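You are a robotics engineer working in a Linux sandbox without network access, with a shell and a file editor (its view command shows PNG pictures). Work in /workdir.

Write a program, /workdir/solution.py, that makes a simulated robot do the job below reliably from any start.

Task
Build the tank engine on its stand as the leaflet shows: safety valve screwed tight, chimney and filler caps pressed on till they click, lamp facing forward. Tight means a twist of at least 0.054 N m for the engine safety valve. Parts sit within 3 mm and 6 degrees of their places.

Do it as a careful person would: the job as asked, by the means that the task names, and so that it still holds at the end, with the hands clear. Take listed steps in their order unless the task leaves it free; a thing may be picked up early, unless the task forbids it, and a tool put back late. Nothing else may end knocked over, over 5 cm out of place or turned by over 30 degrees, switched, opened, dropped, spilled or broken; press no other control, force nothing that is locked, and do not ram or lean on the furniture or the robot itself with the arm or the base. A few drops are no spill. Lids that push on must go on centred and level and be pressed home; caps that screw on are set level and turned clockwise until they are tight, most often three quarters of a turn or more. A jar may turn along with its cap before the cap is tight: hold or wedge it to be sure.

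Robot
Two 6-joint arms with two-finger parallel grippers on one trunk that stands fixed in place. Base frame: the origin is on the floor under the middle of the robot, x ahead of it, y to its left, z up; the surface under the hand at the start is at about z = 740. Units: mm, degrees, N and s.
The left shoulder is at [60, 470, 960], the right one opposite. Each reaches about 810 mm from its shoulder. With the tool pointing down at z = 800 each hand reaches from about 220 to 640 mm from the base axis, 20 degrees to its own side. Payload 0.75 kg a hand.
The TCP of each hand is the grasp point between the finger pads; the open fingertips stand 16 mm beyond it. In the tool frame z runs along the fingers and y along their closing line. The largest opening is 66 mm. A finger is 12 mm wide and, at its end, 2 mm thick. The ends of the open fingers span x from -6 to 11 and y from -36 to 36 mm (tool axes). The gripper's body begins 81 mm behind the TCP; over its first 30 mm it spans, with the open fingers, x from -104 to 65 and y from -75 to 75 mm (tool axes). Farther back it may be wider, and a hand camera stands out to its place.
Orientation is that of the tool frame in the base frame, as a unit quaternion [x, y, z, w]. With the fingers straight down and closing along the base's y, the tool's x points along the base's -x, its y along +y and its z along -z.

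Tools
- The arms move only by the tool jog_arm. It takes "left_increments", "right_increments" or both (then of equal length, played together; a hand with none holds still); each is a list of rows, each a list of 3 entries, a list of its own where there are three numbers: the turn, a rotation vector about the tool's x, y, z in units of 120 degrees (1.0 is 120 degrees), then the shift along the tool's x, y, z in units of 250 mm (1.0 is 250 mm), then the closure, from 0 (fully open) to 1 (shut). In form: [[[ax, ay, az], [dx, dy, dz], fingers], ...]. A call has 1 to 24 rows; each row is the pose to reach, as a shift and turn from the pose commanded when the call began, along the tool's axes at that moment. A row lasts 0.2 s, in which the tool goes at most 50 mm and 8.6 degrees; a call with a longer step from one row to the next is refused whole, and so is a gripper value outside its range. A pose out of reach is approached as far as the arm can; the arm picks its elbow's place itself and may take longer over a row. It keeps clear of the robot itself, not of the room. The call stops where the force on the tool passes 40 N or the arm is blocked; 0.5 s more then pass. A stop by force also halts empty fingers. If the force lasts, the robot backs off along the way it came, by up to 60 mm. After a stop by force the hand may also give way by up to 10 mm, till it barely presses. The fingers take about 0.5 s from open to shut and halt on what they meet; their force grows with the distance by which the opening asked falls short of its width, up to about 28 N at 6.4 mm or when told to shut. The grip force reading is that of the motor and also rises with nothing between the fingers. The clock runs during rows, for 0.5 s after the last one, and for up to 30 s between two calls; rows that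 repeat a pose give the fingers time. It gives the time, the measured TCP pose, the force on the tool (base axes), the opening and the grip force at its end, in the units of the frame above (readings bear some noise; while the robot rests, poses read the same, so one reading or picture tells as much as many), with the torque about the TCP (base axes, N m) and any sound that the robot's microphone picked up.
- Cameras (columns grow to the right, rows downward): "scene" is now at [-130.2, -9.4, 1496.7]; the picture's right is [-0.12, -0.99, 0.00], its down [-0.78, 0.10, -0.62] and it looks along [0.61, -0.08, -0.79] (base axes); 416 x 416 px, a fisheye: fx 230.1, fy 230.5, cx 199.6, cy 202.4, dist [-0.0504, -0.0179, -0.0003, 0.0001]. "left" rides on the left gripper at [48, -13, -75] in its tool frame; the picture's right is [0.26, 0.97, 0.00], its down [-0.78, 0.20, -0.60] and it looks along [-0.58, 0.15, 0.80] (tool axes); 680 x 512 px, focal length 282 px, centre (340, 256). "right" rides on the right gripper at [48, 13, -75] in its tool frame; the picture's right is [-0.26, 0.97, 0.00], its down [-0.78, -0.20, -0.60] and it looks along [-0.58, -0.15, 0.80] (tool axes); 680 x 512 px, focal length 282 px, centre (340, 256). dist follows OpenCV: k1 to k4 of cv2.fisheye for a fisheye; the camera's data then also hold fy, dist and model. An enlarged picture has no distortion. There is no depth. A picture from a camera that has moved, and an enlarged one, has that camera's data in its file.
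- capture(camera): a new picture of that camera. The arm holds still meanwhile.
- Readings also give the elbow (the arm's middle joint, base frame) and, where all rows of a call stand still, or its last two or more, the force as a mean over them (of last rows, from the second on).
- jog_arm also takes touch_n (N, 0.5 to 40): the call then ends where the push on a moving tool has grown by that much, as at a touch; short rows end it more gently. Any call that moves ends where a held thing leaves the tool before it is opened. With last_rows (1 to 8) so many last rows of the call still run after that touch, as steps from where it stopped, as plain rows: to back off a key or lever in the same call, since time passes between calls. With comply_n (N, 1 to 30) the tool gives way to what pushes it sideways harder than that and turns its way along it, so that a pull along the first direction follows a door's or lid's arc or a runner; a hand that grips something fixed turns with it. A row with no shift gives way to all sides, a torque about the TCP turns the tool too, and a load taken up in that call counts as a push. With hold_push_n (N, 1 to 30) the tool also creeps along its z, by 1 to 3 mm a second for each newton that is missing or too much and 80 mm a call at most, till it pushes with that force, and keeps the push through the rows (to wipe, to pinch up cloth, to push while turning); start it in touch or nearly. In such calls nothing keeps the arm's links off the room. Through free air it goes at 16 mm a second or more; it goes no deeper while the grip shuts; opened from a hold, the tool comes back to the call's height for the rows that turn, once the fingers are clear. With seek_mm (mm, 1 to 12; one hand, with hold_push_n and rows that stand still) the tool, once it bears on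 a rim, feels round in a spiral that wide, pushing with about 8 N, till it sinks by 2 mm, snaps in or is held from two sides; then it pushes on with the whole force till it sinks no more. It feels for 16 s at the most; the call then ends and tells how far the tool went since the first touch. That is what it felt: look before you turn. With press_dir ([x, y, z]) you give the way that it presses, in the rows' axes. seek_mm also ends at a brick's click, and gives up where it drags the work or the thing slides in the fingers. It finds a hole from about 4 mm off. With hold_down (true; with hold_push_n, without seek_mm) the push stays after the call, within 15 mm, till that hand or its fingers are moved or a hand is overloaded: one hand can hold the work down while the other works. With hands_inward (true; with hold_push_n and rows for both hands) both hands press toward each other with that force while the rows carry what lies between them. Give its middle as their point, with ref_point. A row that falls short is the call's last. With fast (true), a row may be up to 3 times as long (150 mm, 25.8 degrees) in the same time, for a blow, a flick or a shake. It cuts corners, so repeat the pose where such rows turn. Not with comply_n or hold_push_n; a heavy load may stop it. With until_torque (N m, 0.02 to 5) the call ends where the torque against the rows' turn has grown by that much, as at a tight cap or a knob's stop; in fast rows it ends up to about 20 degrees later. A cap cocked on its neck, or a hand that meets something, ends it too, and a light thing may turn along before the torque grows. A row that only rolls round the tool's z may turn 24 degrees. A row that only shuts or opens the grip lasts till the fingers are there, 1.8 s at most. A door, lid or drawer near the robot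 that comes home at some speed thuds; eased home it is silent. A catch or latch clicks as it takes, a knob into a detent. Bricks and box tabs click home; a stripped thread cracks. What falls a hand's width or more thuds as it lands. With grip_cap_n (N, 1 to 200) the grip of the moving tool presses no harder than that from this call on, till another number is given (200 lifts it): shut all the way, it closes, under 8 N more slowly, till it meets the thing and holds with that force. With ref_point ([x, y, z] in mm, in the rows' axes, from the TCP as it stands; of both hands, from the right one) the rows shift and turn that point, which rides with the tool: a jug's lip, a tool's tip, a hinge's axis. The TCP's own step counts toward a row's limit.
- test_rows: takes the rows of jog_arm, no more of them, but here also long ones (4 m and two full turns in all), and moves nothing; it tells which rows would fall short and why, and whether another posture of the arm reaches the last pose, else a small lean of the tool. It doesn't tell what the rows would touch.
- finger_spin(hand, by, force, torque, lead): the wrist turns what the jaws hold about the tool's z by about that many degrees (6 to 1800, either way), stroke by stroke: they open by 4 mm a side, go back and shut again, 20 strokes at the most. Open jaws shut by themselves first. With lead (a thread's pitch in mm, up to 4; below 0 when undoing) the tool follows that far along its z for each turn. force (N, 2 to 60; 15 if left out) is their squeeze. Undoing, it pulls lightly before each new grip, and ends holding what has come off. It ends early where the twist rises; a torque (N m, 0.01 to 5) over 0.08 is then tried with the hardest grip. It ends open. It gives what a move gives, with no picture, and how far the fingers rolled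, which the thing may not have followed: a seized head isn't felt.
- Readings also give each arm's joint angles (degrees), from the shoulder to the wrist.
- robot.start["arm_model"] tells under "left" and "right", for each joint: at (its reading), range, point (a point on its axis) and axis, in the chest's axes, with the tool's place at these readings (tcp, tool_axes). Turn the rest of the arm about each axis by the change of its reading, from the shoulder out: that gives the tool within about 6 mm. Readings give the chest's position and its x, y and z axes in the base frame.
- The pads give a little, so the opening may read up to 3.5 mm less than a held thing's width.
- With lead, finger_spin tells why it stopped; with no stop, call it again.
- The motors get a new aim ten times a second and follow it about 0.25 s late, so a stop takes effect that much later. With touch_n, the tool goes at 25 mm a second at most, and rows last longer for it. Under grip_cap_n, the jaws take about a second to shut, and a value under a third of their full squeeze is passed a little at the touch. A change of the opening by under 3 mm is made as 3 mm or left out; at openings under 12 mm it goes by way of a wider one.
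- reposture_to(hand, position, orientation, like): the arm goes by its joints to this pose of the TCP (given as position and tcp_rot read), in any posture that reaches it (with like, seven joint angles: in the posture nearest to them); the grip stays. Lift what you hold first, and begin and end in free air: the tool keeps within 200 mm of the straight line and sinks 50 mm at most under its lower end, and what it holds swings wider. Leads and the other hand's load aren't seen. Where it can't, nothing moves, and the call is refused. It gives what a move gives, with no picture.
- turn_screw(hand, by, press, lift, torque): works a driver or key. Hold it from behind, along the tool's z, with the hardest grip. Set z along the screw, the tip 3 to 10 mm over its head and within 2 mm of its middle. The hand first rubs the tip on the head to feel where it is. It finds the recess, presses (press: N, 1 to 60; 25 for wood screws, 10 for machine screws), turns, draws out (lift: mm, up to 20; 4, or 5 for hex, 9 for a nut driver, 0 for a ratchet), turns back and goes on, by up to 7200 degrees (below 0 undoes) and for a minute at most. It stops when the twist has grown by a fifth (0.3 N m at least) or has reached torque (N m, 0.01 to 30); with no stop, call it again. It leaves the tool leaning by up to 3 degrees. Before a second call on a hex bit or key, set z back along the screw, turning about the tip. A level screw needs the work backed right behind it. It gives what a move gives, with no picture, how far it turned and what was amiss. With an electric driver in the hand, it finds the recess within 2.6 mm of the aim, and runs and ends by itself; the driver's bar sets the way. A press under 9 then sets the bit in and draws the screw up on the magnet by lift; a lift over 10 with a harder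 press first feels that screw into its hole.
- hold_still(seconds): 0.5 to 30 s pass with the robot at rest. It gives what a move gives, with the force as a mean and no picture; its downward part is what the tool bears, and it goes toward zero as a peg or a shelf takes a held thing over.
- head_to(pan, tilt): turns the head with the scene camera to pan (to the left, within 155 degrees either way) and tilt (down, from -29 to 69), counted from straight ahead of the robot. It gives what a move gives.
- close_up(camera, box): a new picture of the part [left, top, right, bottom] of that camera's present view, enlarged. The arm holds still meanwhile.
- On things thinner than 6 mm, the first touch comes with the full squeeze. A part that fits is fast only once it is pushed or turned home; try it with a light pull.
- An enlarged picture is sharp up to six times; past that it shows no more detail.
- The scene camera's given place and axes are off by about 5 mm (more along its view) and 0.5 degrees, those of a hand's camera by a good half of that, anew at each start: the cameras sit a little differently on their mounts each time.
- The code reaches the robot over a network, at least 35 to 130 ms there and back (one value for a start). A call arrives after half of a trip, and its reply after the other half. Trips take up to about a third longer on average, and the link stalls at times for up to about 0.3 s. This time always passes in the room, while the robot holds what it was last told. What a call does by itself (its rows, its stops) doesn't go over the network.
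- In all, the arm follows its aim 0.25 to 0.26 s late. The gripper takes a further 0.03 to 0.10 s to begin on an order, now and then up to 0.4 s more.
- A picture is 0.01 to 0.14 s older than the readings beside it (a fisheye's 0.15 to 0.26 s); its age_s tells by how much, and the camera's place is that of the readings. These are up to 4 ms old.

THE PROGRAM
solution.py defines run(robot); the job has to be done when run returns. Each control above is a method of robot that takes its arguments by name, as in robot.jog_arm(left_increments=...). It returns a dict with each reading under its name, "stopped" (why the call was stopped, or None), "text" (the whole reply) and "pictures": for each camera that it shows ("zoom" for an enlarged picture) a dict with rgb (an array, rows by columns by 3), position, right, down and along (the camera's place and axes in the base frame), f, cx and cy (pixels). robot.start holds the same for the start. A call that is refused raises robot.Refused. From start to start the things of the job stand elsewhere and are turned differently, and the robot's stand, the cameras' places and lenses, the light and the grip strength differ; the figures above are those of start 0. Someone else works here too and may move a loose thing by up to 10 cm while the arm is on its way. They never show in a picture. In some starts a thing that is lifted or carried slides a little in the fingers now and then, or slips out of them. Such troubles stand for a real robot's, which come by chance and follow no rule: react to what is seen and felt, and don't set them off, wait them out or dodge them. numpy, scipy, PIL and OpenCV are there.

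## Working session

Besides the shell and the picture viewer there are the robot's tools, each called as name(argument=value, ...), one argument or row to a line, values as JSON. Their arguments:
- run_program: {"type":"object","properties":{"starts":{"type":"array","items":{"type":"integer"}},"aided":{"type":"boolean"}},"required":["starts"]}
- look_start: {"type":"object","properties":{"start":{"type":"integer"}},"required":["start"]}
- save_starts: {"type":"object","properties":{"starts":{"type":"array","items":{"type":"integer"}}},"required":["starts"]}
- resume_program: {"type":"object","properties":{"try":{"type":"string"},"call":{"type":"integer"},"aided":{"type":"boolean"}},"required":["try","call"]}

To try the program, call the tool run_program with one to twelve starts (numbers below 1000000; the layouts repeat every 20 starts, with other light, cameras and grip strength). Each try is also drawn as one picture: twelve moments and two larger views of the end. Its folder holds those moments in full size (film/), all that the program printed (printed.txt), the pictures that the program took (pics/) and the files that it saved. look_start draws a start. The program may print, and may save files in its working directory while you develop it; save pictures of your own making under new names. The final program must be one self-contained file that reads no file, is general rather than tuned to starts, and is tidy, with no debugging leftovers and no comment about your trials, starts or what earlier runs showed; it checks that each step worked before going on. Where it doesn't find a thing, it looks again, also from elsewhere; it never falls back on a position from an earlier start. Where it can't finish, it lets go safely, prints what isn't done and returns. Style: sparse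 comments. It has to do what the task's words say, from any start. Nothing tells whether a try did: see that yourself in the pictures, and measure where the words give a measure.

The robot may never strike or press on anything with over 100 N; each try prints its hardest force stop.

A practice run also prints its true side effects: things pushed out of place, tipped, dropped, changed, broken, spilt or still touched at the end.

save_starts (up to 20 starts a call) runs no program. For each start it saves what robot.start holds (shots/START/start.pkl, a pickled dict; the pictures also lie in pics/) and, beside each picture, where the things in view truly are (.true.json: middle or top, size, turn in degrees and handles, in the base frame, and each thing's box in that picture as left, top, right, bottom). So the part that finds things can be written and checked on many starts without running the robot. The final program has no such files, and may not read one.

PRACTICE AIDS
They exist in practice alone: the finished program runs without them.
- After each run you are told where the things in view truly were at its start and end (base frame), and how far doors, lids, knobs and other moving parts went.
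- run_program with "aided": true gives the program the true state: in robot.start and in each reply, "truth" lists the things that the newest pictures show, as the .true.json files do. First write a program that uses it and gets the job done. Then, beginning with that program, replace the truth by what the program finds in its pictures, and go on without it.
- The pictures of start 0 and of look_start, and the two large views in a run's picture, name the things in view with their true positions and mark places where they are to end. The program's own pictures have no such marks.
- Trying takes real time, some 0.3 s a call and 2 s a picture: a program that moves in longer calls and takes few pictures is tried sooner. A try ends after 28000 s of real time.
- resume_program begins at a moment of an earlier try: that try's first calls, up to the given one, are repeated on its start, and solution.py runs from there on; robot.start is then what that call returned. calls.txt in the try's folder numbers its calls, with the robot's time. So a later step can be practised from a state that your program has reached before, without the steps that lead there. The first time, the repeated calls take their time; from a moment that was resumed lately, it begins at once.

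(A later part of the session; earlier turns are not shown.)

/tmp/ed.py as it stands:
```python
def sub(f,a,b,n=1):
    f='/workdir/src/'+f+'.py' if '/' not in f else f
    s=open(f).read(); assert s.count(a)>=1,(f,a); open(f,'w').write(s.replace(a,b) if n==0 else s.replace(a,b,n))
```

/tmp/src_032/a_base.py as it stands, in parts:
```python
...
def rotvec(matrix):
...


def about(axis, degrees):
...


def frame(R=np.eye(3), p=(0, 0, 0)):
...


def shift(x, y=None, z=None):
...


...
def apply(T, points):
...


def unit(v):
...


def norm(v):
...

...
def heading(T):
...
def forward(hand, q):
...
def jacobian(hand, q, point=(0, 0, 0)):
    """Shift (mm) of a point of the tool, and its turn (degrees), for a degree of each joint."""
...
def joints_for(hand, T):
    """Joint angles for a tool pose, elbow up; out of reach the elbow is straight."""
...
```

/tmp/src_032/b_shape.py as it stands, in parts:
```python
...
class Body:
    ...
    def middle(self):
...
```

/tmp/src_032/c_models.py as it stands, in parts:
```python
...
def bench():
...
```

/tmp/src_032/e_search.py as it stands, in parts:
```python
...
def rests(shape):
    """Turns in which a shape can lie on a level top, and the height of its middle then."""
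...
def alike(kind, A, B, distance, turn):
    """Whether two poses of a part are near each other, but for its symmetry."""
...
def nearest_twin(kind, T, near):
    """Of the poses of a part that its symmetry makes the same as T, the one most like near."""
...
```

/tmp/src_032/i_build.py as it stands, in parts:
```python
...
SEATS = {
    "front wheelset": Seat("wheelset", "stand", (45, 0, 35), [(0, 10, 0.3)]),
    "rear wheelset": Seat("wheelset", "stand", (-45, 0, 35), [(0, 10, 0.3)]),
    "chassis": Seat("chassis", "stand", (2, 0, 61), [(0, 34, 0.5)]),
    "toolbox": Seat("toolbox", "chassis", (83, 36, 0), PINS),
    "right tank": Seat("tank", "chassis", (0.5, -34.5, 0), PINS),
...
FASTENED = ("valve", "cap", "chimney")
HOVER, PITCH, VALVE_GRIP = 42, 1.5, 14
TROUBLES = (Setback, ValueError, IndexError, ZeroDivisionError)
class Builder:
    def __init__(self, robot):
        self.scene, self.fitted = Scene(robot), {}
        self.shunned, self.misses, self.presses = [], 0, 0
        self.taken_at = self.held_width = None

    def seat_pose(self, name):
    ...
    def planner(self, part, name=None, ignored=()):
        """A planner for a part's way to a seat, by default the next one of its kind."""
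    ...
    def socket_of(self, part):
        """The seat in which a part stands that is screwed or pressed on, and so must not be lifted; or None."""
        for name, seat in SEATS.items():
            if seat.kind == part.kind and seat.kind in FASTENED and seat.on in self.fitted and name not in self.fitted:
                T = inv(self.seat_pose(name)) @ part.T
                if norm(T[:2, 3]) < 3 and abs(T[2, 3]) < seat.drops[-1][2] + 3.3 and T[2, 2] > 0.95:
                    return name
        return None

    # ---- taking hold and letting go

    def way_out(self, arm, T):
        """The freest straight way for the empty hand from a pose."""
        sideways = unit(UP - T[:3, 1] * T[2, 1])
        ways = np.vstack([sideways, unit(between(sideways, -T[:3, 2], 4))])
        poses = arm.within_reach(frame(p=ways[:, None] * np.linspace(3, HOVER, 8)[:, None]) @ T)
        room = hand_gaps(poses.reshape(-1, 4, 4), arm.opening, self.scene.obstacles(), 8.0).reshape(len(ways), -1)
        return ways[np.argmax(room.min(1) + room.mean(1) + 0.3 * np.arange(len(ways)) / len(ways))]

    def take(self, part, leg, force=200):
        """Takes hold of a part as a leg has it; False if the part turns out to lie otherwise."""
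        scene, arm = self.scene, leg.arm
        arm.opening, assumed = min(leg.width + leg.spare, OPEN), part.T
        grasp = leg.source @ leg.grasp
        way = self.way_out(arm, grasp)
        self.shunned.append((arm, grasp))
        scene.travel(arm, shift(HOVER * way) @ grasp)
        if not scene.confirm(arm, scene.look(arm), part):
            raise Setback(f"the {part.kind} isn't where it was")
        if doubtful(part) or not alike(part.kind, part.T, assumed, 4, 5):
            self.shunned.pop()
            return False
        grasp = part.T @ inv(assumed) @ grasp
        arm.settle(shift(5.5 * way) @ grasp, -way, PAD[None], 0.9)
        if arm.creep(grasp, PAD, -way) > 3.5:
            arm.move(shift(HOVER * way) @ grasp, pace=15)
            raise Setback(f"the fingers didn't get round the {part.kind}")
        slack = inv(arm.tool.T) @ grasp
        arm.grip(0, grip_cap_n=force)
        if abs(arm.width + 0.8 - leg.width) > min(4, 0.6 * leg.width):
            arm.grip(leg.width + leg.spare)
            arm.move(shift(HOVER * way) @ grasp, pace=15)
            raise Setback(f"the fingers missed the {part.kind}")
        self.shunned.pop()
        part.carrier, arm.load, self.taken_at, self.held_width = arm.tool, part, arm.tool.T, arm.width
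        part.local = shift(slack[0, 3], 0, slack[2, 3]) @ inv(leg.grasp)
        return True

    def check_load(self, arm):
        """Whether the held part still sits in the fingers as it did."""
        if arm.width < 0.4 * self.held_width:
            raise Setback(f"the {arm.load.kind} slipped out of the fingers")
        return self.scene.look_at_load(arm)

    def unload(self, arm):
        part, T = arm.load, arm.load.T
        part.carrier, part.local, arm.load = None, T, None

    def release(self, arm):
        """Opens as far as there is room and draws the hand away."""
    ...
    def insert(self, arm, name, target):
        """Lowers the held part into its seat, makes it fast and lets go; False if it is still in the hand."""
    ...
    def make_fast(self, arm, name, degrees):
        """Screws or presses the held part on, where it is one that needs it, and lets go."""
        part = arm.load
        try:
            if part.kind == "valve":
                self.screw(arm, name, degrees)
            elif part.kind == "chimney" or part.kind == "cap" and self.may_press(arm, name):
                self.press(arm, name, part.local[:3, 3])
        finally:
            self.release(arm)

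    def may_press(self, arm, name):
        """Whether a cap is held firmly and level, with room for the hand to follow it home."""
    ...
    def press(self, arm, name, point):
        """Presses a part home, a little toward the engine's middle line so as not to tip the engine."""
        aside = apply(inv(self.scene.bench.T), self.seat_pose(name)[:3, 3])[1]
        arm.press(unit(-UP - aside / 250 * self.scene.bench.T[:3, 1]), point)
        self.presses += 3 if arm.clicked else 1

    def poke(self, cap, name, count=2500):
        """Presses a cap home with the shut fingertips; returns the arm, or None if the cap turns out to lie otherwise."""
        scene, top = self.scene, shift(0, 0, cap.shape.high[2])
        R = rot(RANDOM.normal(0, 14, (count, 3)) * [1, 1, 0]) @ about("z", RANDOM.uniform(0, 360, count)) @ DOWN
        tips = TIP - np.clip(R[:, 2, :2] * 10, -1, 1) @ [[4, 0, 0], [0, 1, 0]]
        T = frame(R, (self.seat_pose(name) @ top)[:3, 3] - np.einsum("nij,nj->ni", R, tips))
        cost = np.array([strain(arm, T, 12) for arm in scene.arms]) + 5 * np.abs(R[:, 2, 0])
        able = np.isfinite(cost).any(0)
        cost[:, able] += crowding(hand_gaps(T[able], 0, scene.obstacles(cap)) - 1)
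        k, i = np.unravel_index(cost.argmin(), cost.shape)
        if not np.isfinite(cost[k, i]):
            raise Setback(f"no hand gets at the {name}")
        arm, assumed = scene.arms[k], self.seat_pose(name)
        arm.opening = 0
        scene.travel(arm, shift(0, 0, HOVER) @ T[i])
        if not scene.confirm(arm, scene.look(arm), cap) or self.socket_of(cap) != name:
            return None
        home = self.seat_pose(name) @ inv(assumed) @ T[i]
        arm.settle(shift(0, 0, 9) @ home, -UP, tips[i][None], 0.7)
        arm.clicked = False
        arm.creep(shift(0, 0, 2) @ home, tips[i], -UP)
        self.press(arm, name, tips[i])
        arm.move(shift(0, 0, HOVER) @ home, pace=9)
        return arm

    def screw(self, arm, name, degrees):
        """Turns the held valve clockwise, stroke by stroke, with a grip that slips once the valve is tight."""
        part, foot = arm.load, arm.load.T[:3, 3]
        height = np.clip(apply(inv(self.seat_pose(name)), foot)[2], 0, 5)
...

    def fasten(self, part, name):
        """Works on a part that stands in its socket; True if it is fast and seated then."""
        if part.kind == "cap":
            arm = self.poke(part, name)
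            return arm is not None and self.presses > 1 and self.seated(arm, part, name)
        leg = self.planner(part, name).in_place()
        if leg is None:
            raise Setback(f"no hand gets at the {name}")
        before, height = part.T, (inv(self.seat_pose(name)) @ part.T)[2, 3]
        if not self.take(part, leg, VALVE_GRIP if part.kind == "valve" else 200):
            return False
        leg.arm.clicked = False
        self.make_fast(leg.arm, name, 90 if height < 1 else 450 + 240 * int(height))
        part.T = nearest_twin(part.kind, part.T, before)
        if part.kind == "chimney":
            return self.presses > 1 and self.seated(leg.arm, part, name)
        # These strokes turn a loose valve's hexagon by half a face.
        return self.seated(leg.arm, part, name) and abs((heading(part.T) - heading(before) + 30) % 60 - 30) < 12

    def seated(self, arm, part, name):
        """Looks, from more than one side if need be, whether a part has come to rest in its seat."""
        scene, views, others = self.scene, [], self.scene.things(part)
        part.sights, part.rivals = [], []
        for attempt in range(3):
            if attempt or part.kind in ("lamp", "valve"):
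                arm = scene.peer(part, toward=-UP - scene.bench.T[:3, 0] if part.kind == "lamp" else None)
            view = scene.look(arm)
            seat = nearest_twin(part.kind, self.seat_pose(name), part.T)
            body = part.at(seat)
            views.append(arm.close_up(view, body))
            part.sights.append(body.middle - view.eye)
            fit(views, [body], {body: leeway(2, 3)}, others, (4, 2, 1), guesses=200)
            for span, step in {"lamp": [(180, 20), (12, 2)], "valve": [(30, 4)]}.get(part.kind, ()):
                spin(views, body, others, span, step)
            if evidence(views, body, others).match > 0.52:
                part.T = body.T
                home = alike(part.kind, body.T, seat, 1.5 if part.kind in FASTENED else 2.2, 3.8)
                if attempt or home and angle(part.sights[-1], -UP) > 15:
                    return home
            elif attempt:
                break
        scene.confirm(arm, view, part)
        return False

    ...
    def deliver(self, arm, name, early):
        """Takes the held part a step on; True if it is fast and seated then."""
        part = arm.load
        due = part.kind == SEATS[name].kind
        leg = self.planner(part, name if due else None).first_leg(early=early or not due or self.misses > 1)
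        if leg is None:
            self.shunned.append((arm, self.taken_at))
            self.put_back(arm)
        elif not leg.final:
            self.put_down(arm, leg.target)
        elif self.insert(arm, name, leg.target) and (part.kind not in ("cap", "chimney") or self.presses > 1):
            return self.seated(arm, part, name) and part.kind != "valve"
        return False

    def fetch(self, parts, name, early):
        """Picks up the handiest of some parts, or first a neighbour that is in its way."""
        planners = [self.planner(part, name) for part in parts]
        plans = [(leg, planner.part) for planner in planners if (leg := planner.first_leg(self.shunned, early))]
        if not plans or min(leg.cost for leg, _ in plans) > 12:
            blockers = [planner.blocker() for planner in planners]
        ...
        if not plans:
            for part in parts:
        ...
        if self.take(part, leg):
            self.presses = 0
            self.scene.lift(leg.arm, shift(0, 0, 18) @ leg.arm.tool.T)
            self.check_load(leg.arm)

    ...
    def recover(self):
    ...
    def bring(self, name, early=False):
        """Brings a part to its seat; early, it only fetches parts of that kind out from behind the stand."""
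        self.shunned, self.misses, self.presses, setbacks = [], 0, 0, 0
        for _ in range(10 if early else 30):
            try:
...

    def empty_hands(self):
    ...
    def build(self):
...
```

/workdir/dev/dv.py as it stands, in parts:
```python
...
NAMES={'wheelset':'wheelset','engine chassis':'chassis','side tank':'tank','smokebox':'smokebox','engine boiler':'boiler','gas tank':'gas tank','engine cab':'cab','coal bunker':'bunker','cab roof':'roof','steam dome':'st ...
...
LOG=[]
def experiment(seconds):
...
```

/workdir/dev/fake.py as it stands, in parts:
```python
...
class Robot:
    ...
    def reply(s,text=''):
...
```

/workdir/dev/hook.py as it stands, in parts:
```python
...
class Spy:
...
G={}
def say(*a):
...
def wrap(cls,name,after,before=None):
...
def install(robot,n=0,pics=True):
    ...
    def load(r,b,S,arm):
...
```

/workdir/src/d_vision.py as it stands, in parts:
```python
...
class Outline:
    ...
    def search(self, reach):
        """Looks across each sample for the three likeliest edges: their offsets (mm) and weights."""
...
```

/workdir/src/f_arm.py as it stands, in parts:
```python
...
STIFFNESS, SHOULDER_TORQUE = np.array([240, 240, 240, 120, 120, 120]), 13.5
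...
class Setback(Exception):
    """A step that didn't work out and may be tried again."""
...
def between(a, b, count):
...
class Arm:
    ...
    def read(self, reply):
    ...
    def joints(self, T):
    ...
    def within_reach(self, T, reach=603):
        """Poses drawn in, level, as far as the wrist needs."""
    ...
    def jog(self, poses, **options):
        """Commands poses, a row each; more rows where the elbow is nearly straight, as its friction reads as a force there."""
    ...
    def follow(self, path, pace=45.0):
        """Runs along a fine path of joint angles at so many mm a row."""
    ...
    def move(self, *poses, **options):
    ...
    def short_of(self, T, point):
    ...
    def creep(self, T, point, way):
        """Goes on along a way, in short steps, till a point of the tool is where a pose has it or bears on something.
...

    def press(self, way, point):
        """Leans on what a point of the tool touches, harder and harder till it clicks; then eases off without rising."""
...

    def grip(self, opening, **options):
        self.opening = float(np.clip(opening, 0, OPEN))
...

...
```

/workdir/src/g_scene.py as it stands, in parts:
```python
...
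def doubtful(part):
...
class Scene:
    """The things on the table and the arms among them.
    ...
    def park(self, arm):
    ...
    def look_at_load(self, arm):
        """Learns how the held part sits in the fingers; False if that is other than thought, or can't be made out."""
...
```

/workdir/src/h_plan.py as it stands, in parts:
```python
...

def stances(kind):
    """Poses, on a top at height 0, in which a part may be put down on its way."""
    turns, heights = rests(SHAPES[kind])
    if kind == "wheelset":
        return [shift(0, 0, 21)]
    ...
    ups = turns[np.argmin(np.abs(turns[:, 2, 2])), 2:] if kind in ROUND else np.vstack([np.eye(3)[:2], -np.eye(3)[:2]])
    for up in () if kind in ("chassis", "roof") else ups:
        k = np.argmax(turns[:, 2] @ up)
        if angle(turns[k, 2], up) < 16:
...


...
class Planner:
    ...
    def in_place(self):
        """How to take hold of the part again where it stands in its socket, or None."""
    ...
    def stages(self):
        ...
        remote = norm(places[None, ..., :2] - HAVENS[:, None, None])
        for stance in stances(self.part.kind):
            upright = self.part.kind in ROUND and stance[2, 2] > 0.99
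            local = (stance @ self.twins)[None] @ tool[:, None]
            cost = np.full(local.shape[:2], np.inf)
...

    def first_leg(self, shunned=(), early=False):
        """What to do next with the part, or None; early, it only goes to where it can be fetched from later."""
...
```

```bash
cd /workdir && python3 - <<'E'
import sys; sys.path.insert(0,'/tmp')
from ed import sub
s=open('src/f_arm.py').read()
i,j=s.index('    def press(self, way, point):'),s.index('    def grip(self, opening')
s=s[:i]+'''    def lean(self, force, point):
        """Commands each joint on by what it will yield, so that a point of the tool bears with a force and the arm stays put."""
        change = force + self.reply[self.hand + "_force"]
        give = np.degrees(change @ np.degrees(jacobian(self.hand, self.q, point)[:3]) / 1000 / STIFFNESS)
        q = joints_for(self.hand, self.command)
        self.jog(forward(self.hand, q + np.vstack([between(0 * give, give, 2 + int(norm(change) / 5)), give])))
        self.intent = self.q

    def press(self, way, point):
        """Leans on what a point of the tool touches, harder and harder till it clicks; then eases off."""
        before = self.tool.T
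        for force in range(10, 36, 4):
            if self.clicked or self.short_of(before, point)[2] > 9:
                break
            self.lean(force * way, point)
        self.lean(way, point)

'''+s[j:]
open('src/f_arm.py','w').write(s)

sub('h_plan','''def stances(kind):
    """Poses, on a top at height 0, in which a part may be put down on its way."""
    turns, heights = rests(SHAPES[kind])
''','''def stances(kind, inverted):
    """Poses, on a top at height 0, in which a part may be put down on its way; upside down only if it is so already."""
    turns, heights = rests(SHAPES[kind])
''')
sub('h_plan','''    for up in () if kind in ("chassis", "roof") else ups:
''','''    for up in [*(() if kind in ("chassis", "roof") else ups), *[-UP] * inverted]:
''')
sub('h_plan','''        for stance in stances(self.part.kind):
            upright = self.part.kind in ROUND and stance[2, 2] > 0.99
''','''        for stance in stances(self.part.kind, bool(self.part.T[2, 2] < -0.8)):
            upright = self.part.kind in ROUND and abs(stance[2, 2]) > 0.99
''')

sub('i_build','HOVER, PITCH, VALVE_GRIP = 42, 1.5, 14','HOVER, PITCH, VALVE_GRIP = 42, 1.5, 20')
sub('i_build','''        self.shunned, self.misses, self.presses = [], 0, 0
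        self.taken_at''','''        self.shunned, self.misses, self.doubts, self.clicked = [], 0, 0, False
        self.taken_at''')
sub('i_build','''    # ---- taking hold and letting go
''','''    def straighten(self, part):
        """Takes a part that stands in its socket to stand upright there, which a single view can't tell as well."""
        if name := self.socket_of(part):
            seat = self.seat_pose(name)
            height = np.clip(apply(inv(seat), part.middle)[2] - part.shape.middle[2], 0, None)
            part.T, part.rivals = nearest_twin(part.kind, seat @ shift(0, 0, height), part.T), []

    # ---- taking hold and letting go
''')
sub('i_build','''        if doubtful(part) or not alike(part.kind, part.T, assumed, 4, 5):
            self.shunned.pop()
            return False
''','''        self.straighten(part)
        if doubtful(part) and self.doubts < 3 or not alike(part.kind, part.T, assumed, 4 + self.doubts, 5 + 2 * self.doubts):
            self.shunned.pop()
            self.doubts += 1
            return False
''')
sub('i_build','''        self.shunned.pop()
        part.carrier, arm.load, self.taken_at, self.held_width = arm.tool, part, arm.tool.T, arm.width
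''','''        self.shunned.pop()
        part.carrier, arm.load, self.taken_at, self.held_width, self.doubts = arm.tool, part, arm.tool.T, arm.width, 0
''')
sub('i_build','''        return self.scene.look_at_load(arm)
''','''        self.doubts = 0 if self.scene.look_at_load(arm) else self.doubts + 1
        return not self.doubts
''')
sub('i_build','''        part.carrier, part.local, arm.load = None, T, None
''','''        part.carrier, part.local, arm.load, self.doubts = None, T, None, 0
''')
sub('i_build','''        finally:
            self.release(arm)
''','''        finally:
            self.release(arm)
            self.clicked |= arm.clicked
''')
sub('i_build','''        arm.press(unit(-UP - aside / 250 * self.scene.bench.T[:3, 1]), point)
        self.presses += 3 if arm.clicked else 1
''','''        arm.press(unit(-UP - aside / 250 * self.scene.bench.T[:3, 1]), point)
''')
sub('i_build','''        arm.creep(shift(0, 0, 2) @ home, tips[i], -UP)
        self.press(arm, name, tips[i])
        arm.move(shift(0, 0, HOVER) @ home, pace=9)
        return arm
''','''        try:
            arm.creep(shift(0, 0, 2) @ home, tips[i], -UP)
            self.press(arm, name, tips[i])
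        finally:
            self.clicked |= arm.clicked
        arm.move(shift(0, 0, HOVER) @ home, pace=9)
        return arm
''')
s=open('src/i_build.py').read()
i,j=s.index('    def fasten(self, part, name):'),s.index('    def seated(self')
s=s[:i]+'''    def retake(self, part, name):
        """Takes hold of a part in its socket to screw or press it on; returns the arm, or None if it turns out to lie otherwise."""
        leg, height = self.planner(part, name).in_place(), (inv(self.seat_pose(name)) @ part.T)[2, 3]
        if leg is None:
            raise Setback(f"no hand gets at the {name}")
        if not self.take(part, leg, VALVE_GRIP if part.kind == "valve" else 200):
            return None
        leg.arm.clicked = False
        self.make_fast(leg.arm, name, 90 if height < 1 else 450 + 240 * int(height))
        return leg.arm

    def fasten(self, part, name):
        """Works on a part that stands in its socket; True if it is fast and seated then."""
        self.straighten(part)
        before, arm = part.T, (self.poke if part.kind == "cap" else self.retake)(part, name)
        if arm is None:
            return False
        if part.kind != "valve":
            if not self.clicked:
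                raise Setback(f"the {name} didn't click")
            return self.seated(arm, part, name)
        # These strokes turn a loose valve's hexagon by half a face.
        part.T = nearest_twin(part.kind, part.T, before)
        return self.seated(arm, part, name) and abs((heading(part.T) - heading(before) + 30) % 60 - 30) < 12

'''+s[j:]
open('src/i_build.py','w').write(s)
sub('i_build','''        leg = self.planner(part, name if due else None).first_leg(early=early or not due or self.misses > 1)
        if leg is None:
''','''        leg = self.planner(part, name if due else None).first_leg(early=early or not due or self.misses > 1)
        if leg is None or self.doubts > 3:
''')
sub('i_build','''(part.kind not in ("cap", "chimney") or self.presses > 1):''','''(part.kind not in ("cap", "chimney") or self.clicked):''')
sub('i_build','''            self.presses = 0
''','''            self.clicked = False
''')
sub('i_build','''        self.shunned, self.misses, self.presses, setbacks = [], 0, 0, 0
''','''        self.shunned, self.misses, self.doubts, self.clicked, setbacks = [], 0, 0, False, 0
''')
E
grep -n "presses" src/*.py dev/*.py; sed -n 1,60p dev/plan.py; python3 -c "
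import sys; sys.path.insert(0,'src')
from i_build import *
for k in KIT: print(k,[np.round(T[2,:3],1).tolist() for T in stances(k,True)][-2:])"
```

```text
src/i_build.py:177:        """Screws or presses the held part on, where it is one that needs it, and lets go."""
import sys; sys.path.insert(0,'/workdir/dev')
from reg import *
from i_build import *
class Fake: pass
def mkbuilder(s):
    r=Fake(); r.start=pickle.load(open(f'/workdir/shots/{s}/start.pkl','rb')); Bd=Builder(r); S=Bd.scene
    R=pickle.load(open(f'/workdir/dev/reg/{s}.pkl','rb')); B=[Body(k,SHAPES[k],T) for k,T in R['B']]
    S.bench=B[0]; S.table=Body('table',SHAPES['table'],S.bench.T); S.floors=[S.table]+[Body(k,SHAPES[k],S.bench.T) for k in('board','fixtures')]+[Body('platform',SHAPES['platform'],np.eye(4))]
    S.leaflet=Body('leaflet',SHAPES['leaflet'],S.bench.T@frame(about('z',-90),[0,-210,-9])); S.loose=B[1:]
    for b in S.loose: b.T=shift(0,0,-np.clip(gap_below(b,[S.bench,S.table]),-5,5))@b.T; b.sights=[UP]*3
    Bd.fitted['stand']=S.bench
    for a in S.arms: a.errors[0]=-float(os.environ.get('BACK',0))
    return Bd
def mkscene(s): return mkbuilder(s).scene
def ov(leg,P): return overload(leg.arm.hand,leg.arm.joints(P@leg.grasp),W[0])
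W=[0]
def desc(leg): return ('(%+.1f %+.1f)'%(ov(leg,leg.source),ov(leg,leg.target)) if W[0]>.2 else '')+'%s%.0f/%.0f/%.0f'%(leg.arm.hand[0].upper(),leg.cost,angle((leg.source@leg.grasp)[:3,2],-UP),angle((leg.target@leg.grasp)[:3,2],-UP))
class Stop(Exception): pass
def simulate(B,verbose=7):
    S=B.scene; msg=[]
    def take(part,leg,force=0): B.got=(part,leg); raise Stop
    B.take=take
    for name,early in [(n,True) for n in list(SEATS)[:2:-1]]+[(n,False) for n in SEATS]:
        kind=SEATS[name].kind; m=[]; cost=0
        for n in range(6):
            parts=[p for p in S.loose if p.kind==kind and (not early or B.shut_in(p,name))]
            if not parts: break
            try: B.fetch(parts,name,early)
            except Stop: part,leg=B.got
            except Setback: m.append('FAIL'); leg=None; part=parts[0]; cost=99; break
            W[0]=WEIGHTS.get(part.kind,0); part.T=leg.target; m.append((part.kind+'>' if part.kind!=kind else '')+desc(leg)); cost=max(cost,leg.cost)
            if leg.final: break
        if not early:
            if not parts: part=Body(kind,SHAPES[kind],np.eye(4)); S.loose.append(part)
            part.T=B.seat_pose(name); B.adopt(part,name)
        if len(m)>2 or cost>verbose or m and early: msg.append(('[%s:%s]' if early else '%s:%s')%(name.replace(' ','')[:9],','.join(m)))
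    return ' '.join(msg)
if __name__=='__main__':
  t0=time.process_time(); print({k:len(grasps(k).tool) for k in KIT},time.process_time()-t0)
  for s in map(int,sys.argv[1:]):
    B=mkbuilder(s); t0=time.process_time(); m=simulate(B,15)
    print(s,B.scene.bench.T[:2,3].round(),'%.0fs'%(time.process_time()-t0),m,flush=True)
    import resource; print('  MB',resource.getrusage(0).ru_maxrss//1024) if os.environ.get('MEM') else 0
chassis [[0.0, 0.0, 1.0], [-0.0, 0.0, -1.0]]
cab [[-0.0, -1.0, 0.0], [-0.0, 0.0, -1.0]]
boiler [[-0.0, -1.0, 0.1], [0.0, -0.2, -1.0]]
tank [[0.0, -1.0, -0.0], [0.1, 0.0, -1.0]]
roof [[0.0, 0.0, 1.0], [-0.0, 0.0, -1.0]]
smokebox [[-0.0, -1.0, 0.2], [-0.0, 0.0, -1.0]]
bunker [[-0.0, -1.0, 0.0], [-0.0, 0.0, -1.0]]
gas tank [[-0.9, -0.3, 0.0], [-0.0, 0.0, -1.0]]
wheelset [[0.0, 0.0, 1.0]]
chimney [[0.8, 0.5, -0.0], [-0.0, 0.0, -1.0]]
steam dome [[0.9, 0.3, -0.1], [0.1, 0.0, -1.0]]
toolbox [[-0.0, -1.0, 0.0], [-0.0, 0.0, -1.0]]
sand dome [[0.5, 0.8, -0.0], [0.2, -0.1, -1.0]]
valve [[-0.9, 0.4, -0.0], [-0.0, 0.0, -1.0]]
lamp [[0.2, -1.0, 0.0], [-0.0, 0.0, -1.0]]
cap [[-0.6, -0.8, 0.0], [-0.0, 0.0, -1.0]]
```

```bash
cd /workdir && cat > solution.py <<'E'
import sys; sys.path.insert(0,'/workdir/dev')
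from hook import *
@experiment(400)
def run(robot):
    spy=install(robot,pics=False); S=Scene(spy)
    t=robot.start['truth']; t=t['things'] if isinstance(t,dict) else t
    P=np.array([x['centre'][:2] for x in t if x['name'] in NAMES])
    for arm in S.arms: S.park(arm)
    arm=S.arms[1]
    for reach,tilt in((480,5),(600,24)):
        az=np.arange(-10,40,2.); C=SHOULDER['right'][:2]+reach*np.c_[np.cos(np.radians(az)),np.sin(np.radians(az))]
        d=norm(C[:,None]-P).min(1); k=d.argmax(); T=frame(about('z',az[k])@about('y',-tilt)@DOWN,[*C[k],775])
        print('spot',C[k].round(),d[k].round(),arm.joints(T).round())
        arm.opening=0
        arm.follow(between(arm.intent,arm.joints(arm.within_reach(shift(0,0,130)@T)),30)); arm.move(shift(0,0,15)@T,pace=15)
        arm.creep(shift(0,0,-40)@T,TIP,-UP); b=arm.tool.T
        def show(tag): print(tag,(-arm.short_of(b,TIP)).round(1),rotvec(arm.tool.T[:3,:3]@b[:3,:3].T).round(1),arm.q.round(1)[[1,2,4]],arm.reply['right_force'],arm.reply['right_ft_torque'])
        show('touch')
        for f in (*range(10,36,4),1):
            arm.lean(-f*UP,TIP); show(f)
        arm.move(shift(0,0,130)@T,pace=9)
E
(python3 dev/plan.py 3 7 9 > /tmp/p1.txt 2>&1 &)
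```

```text
(no output)
```

run_program(
  starts=[29],
  aided=true,
)

```text
start 29: the program ran to its end; ended at 61 s after 40 calls; force stops 1, the hardest at 41 N; side effects: none; picture: runs/033_start29/film.png
truly, at the start (base frame, mm): wheelset middle [369.0, 203.0, 770.0], turned 136.0 degrees; wheelset middle [445.0, 317.0, 765.0], turned 40.0 degrees; engine chassis middle [400.0, -78.0, 770.0], turned -94.0 degrees; side tank middle [460.0, 195.0, 767.0], turned -90.0 degrees; side tank middle [515.0, 195.0, 767.0], turned -89.0 degrees; smokebox middle [590.0, 174.0, 784.0], turned -86.0 degrees; engine boiler middle [750.0, 218.0, 773.0], turned -123.0 degrees; gas tank middle [673.0, -337.0, 764.0], turned -44.0 degrees; engine cab middle [564.0, -320.0, 791.0], turned -45.0 degrees; coal bunker middle [323.0, -238.0, 766.0], turned 84.0 degrees; cab roof middle [359.0, -362.0, 761.0], turned -65.0 degrees; steam dome middle [441.0, -315.0, 762.0], turned -97.0 degrees; sand dome middle [476.0, -382.0, 760.0], turned 84.0 degrees; head lamp middle [632.0, 30.0, 761.0], turned -60.0 degrees; footplate toolbox middle [316.0, -176.0, 749.0], turned -74.0 degrees; engine safety valve middle [582.0, 277.0, 757.0], turned 46.0 degrees
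truly, at the end (base frame, mm): wheelset middle [369.0, 203.0, 770.0], turned 136.0 degrees; wheelset middle [445.0, 317.0, 765.0], turned 40.0 degrees; engine chassis middle [400.0, -78.0, 770.0], turned -94.0 degrees; side tank middle [460.0, 195.0, 767.0], turned -90.0 degrees; side tank middle [515.0, 195.0, 767.0], turned -89.0 degrees; smokebox middle [590.0, 174.0, 784.0], turned -86.0 degrees; engine boiler middle [750.0, 218.0, 773.0], turned -123.0 degrees; gas tank middle [673.0, -337.0, 764.0], turned -44.0 degrees; engine cab middle [564.0, -320.0, 791.0], turned -45.0 degrees; coal bunker middle [323.0, -238.0, 766.0], turned 84.0 degrees; cab roof middle [359.0, -362.0, 761.0], turned -65.0 degrees; steam dome middle [441.0, -315.0, 762.0], turned -97.0 degrees; head lamp middle [632.0, 30.0, 761.0], turned -60.0 degrees; footplate toolbox middle [316.0, -176.0, 749.0], turned -74.0 degrees; engine safety valve middle [582.0, 277.0, 757.0], turned 46.0 degrees; engine chimney middle [677.0, -135.0, 750.0], turned -147.0 degrees
 ] [39.6 91.7 44. ] [0.2, -0.4, 11.7] [-0.1, -0.19, 0.09]
18 [-0.4  0.1  0.4] [-0.1  0.2  0. ] [39.6 91.7 43.9] [8.3, -2.2, 19.0] [0.09, 0.23, 0.03]
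22 [-0.2 -0.   0.2] [-0.1  0.2 -0.1] [39.7 91.7 43.9] [-2.6, 0.8, 21.6] [0.1, 0.41, 0.02]
26 [-0.1 -0.   0.1] [-0.1  0.2  0. ] [39.7 91.7 43.8] [1.6, -0.6, 27.6] [0.05, 0.38, 0.01]
30 [-0.1 -0.   0.1] [-0.1  0.1  0. ] [39.6 91.8 43.7] [0.2, -1.0, 29.5] [0.07, 0.44, -0.01]
34 [-0.1 -0.1  0.1] [-0.1  0.1  0. ] [39.6 91.8 43.7] [-0.2, 0.3, 31.3] [0.08, 0.27, 0.0]
1 [ 2.1 -0.7  0.8] [-0.3 -0.2  0. ] [39.7 91.5 43.5] [-7.7, 1.7, 1.0] [0.03, 0.12, -0.01]
23 37s     follow None [-0.4, 0.3, -0.9] q3 85 F 4
spot [ 651. -574.] 238.0 [-10.  48.  73.   0.  34.  -0.]
24 39s     follow None [-0.4, 0.8, 0.1] q3 67 F 12
25 42s     follow None [0.4, 0.8, 1.8] q3 73 F 4
33 50s     creep [-0.6, -0.1, 21.4] [0.4, -0.0, 0.0] F 34
touch [-0. -0. -0.] [0. 0. 0.] [50.4 73.4 32.2] [-25.5, 5.8, 21.5] [0.06, 0.58, -0.03]
10 [0.  0.1 0.5] [-0.1  0.2 -0. ] [50.4 73.2 32.7] [3.5, -1.8, 14.1] [-0.04, 0.16, 0.07]
14 [0.  0.1 0.5] [-0.1  0.3 -0.1] [50.4 73.1 32.7] [-7.3, 1.9, 11.9] [0.01, -0.2, 0.01]
18 [-0.2  0.1  0.7] [ 0.1  0.3 -0. ] [50.4 73.2 32.8] [12.1, -2.3, 18.2] [-0.02, 0.06, 0.04]
22 [0.  0.1 0.5] [0.  0.3 0. ] [50.4 73.1 32.8] [-7.9, 1.7, 19.6] [-0.05, -0.14, 0.03]
26 [ 0.  -0.   0.4] [-0.   0.2 -0. ] [50.4 73.2 32.7] [9.8, -0.2, 28.0] [-0.02, -0.22, -0.02]
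30 [0.  0.1 0.4] [ 0.   0.3 -0.1] [50.4 73.1 32.8] [-5.5, 0.0, 25.0] [-0.12, -0.23, 0.04]
40 61s    ! jog_arm ['stopped in row 5 (right hand): the force on the tool passed its limit at 41 N (the readings are from after the stop); the commanded pose is now the measured one']
Traceback (most recent call last):
  File "/workdir/dev/dv.py", line 53, in run
    try: f(robot)
         ~^^^^^^^
  File "solution.py", line 20, in run
    arm.lean(-f*UP,TIP); show(f)
    ~~~~~~~~^^^^^^^^^^^
  File "/workdir/src/f_arm.py", line 260, in lean
    self.jog(forward(self.hand, q + np.vstack([between(0 * give, give, 2 + int(norm(change) / 5)), give])))
    ~~~~~~~~^^^^^^^^^^^^^^^^^^^^^^^^^^^^^^^^^^^^^^^^^^^^^^^^^^^^^^^^^^^^^^^^^^^^^^^^^^^^^^^^^^^^^^^^^^^^^^^
  File "/workdir/src/f_arm.py", line 154, in jog
    raise Setback(f"the {self.hand} arm stopped: {self.reply['stopped'] or 'out of reach'}")
f_arm.Setback: the right arm stopped: stopped in row 5 (right hand): the force on the tool passed its limit at 41 N (the readings are from after the stop); the commanded pose is now the measured one
```

```bash
cd /workdir && cat > /tmp/sn.py <<'E'
import sys,pickle,re,glob,numpy as np
for d in sorted(glob.glob('/workdir/runs/%s_start*'%sys.argv[1])):
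    try: L=pickle.load(open(d+'/log.pkl','rb'))[0]
    except Exception: continue
    for i,(n,t) in enumerate(L):
        if 'snap' in t or 'click' in t:
            f=lambda t,h:np.array(eval(re.search(h+r'_force: (\[.*?\])',t).group(1)))
            h=max(('left','right'),key=lambda h:f(t,h)[2])
            w=re.search(h+r'_width: (\S+)',t).group(1)
            print(d[-7:],n,h,'w',w,[f(L[k][1],h).round().tolist() for k in(i-2,i-1,i)])
E
python3 /tmp/sn.py 032; cat /tmp/p1.txt
```

```text
start20 945 right w 0.0 [[4.0, 3.0, 4.0], [11.0, 7.0, 16.0], [11.0, 6.0, 18.0]]
start20 992 right w 0.0 [[2.0, 3.0, 3.0], [3.0, 2.0, 4.0], [6.0, 6.0, 17.0]]
start20 1023 right w 14.6 [[-0.0, 2.0, 10.0], [2.0, 4.0, 13.0], [5.0, 5.0, 15.0]]
start23 1445 left w 14.8 [[3.0, -3.0, 4.0], [7.0, -10.0, 13.0], [7.0, -10.0, 17.0]]
start24 991 right w 0.0 [[1.0, 1.0, 3.0], [2.0, 1.0, 4.0], [8.0, 5.0, 15.0]]
start24 1041 right w 16.1 [[2.0, -1.0, 2.0], [8.0, 6.0, 14.0], [9.0, 6.0, 17.0]]
start26 842 left w 0.0 [[2.0, -2.0, 3.0], [-11.0, 7.0, 0.0], [8.0, -5.0, 15.0]]
start26 884 left w 0.0 [[2.0, -1.0, 3.0], [2.0, -2.0, 5.0], [4.0, -4.0, 16.0]]
start26 914 right w 14.7 [[2.0, 5.0, 10.0], [2.0, 7.0, 12.0], [4.0, 10.0, 14.0]]
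start27 880 left w 0.0 [[2.0, -1.0, 5.0], [4.0, -4.0, 6.0], [10.0, -6.0, 15.0]]
start27 922 right w 30.2 [[2.0, 2.0, 3.0], [0.0, -0.0, 3.0], [-5.0, -8.0, 1.0]]
start29 953 right w 0.0 [[3.0, 3.0, 3.0], [7.0, 7.0, 15.0], [6.0, 8.0, 16.0]]
start29 986 right w 14.5 [[2.0, 4.0, 10.0], [4.0, 4.0, 14.0], [5.0, 6.0, 14.0]]
start30 668 left w 0.0 [[2.0, -1.0, 3.0], [2.0, -3.0, 3.0], [7.0, -6.0, 14.0]]
start30 710 left w 0.0 [[2.0, -3.0, 2.0], [6.0, -8.0, 14.0], [5.0, -6.0, 17.0]]
start32 710 left w 0.0 [[12.0, -9.0, 16.0], [12.0, -9.0, 18.0], [12.0, -8.0, 22.0]]
start35 881 left w 0.0 [[4.0, -2.0, 5.0], [10.0, -5.0, 16.0], [11.0, -4.0, 17.0]]
start35 920 left w 0.0 [[0.0, 0.0, 4.0], [6.0, -7.0, 16.0], [5.0, -6.0, 19.0]]
start35 954 right w 14.7 [[-5.0, -9.0, 1.0], [0.0, 5.0, 12.0], [2.0, 4.0, 14.0]]
start36 882 right w 0.0 [[15.0, 10.0, 24.0], [17.0, 8.0, 26.0], [20.0, 13.0, 31.0]]
start36 930 right w 0.0 [[2.0, 2.0, 2.0], [-6.0, -6.0, 3.0], [6.0, 6.0, 15.0]]
start36 981 left w 14.6 [[-1.0, -0.0, 3.0], [5.0, -3.0, 12.0], [5.0, -4.0, 13.0]]
start38 976 right w 0.0 [[3.0, 2.0, 3.0], [-0.0, 0.0, 4.0], [8.0, 6.0, 16.0]]
start38 1003 right w 14.1 [[3.0, 2.0, 6.0], [6.0, 7.0, 12.0], [4.0, 6.0, 14.0]]
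start38 1065 right w 14.7 [[3.0, 8.0, 12.0], [4.0, 9.0, 14.0], [7.0, 10.0, 17.0]]
start39 855 left w 14.0 [[2.0, -2.0, 2.0], [11.0, -8.0, 14.0], [11.0, -8.0, 16.0]]
start39 884 right w 14.0 [[-1.0, -1.0, 3.0], [5.0, 11.0, 11.0], [4.0, 13.0, 13.0]]
start39 937 left w 14.9 [[2.0, -8.0, 9.0], [4.0, -10.0, 12.0], [4.0, -9.0, 14.0]]
{'chassis': 132, 'cab': 1418, 'boiler': 4897, 'tank': 2136, 'roof': 998, 'smokebox': 3864, 'bunker': 576, 'gas tank': 216, 'wheelset': 14, 'chimney': 486, 'steam dome': 72, 'toolbox': 432, 'sand dome': 72, 'valve': 444, 'lamp': 6326, 'cap': 888} 4.700178259
3 [530. -30.] 62s [lamp:L8/40/40] chassis:(+0.2 -4.4)R17/30/25,(-1.2 +1.3)R10/45/45
7 [530.  20.] 50s [smokebox:(+0.7 -3.9)L19/45/45]
```

```bash
cd /workdir && python3 - <<'E'
import sys; sys.path.insert(0,'/tmp')
from ed import sub
sub('f_arm','''        change = force + self.reply[self.hand + "_force"]
''','''        change = force + self.reply[self.hand + "_force"]
        change = (change + change @ unit(force) * unit(force)) / 2
''')
sub('f_arm','range(10, 36, 4)','range(12, 30, 4)')
E
cat > dev/full.py <<'E'
import sys; sys.path.insert(0,'/workdir/dev')
from hook import *
def overtighten(B,part,name):
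    if name!='safety valve' or G.get('tested'): return
    G['tested']=1; old=i_build.VALVE_GRIP; i_build.VALVE_GRIP=200; say('FULLGRIP begins')
    try: say('FULLGRIP',B.fasten(part,name))
    except Setback as e: say('FULLGRIP',e); B.recover()
    finally: i_build.VALVE_GRIP=old
@experiment(5400)
def run(robot):
    B=G['B']=Builder(install(robot)); LOG.append(G['spy'].texts)
    wrap(Builder,'adopt',lambda *a:0,overtighten)
    B.build()
    B.empty_hands()
    for arm in B.scene.arms: B.scene.park(arm)
    print('undone',[n for n in SEATS if n not in B.fitted])
E
cp dev/full.py solution.py; cat /tmp/p1.txt | tail -1; python3 dev/plan.py 10 12 > /tmp/p2.txt 2>&1 & python3 dev/plan.py 15 4 > /tmp/p3.txt 2>&1; wait; tail -n2 /tmp/p2.txt /tmp/p3.txt; rm -rf /tmp/src_034; cp -r src /tmp/src_034
```

```text
7 [530.  20.] 50s [smokebox:(+0.7 -3.9)L19/45/45]
==> /tmp/p2.txt <==
10 [480. -30.] 73s [chimney:R10/31/50] [leftfille:R9/10/10]
12 [530.  20.] 49s [safetyval:L14/20/5] rightfill:R17/25/25,L9/35/34

==> /tmp/p3.txt <==
15 [480. -30.] 37s [lamp:L7/40/40]
4 [ 480. -130.] 41s lamp:R22/3/6,L16/35/55,L1/25/25 smokebox:(+0.7 -2.4)L23/43/40,(-3.9 -1.1)R4/50/30
```

```bash
cd /workdir && sleep 20; cat /tmp/p1.txt | tail -2; pgrep -af plan.py; python3 -c "import sys; sys.path.insert(0,'.'); import solution"
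```

```text
7 [530.  20.] 50s [smokebox:(+0.7 -3.9)L19/45/45]
9 [530. -80.] 70s [chimney:R12/41/7] [leftfille:R14/40/40] boiler:(+2.1 -1.2)L34/48/48,(-1.0 +0.1)R5/35/35
```

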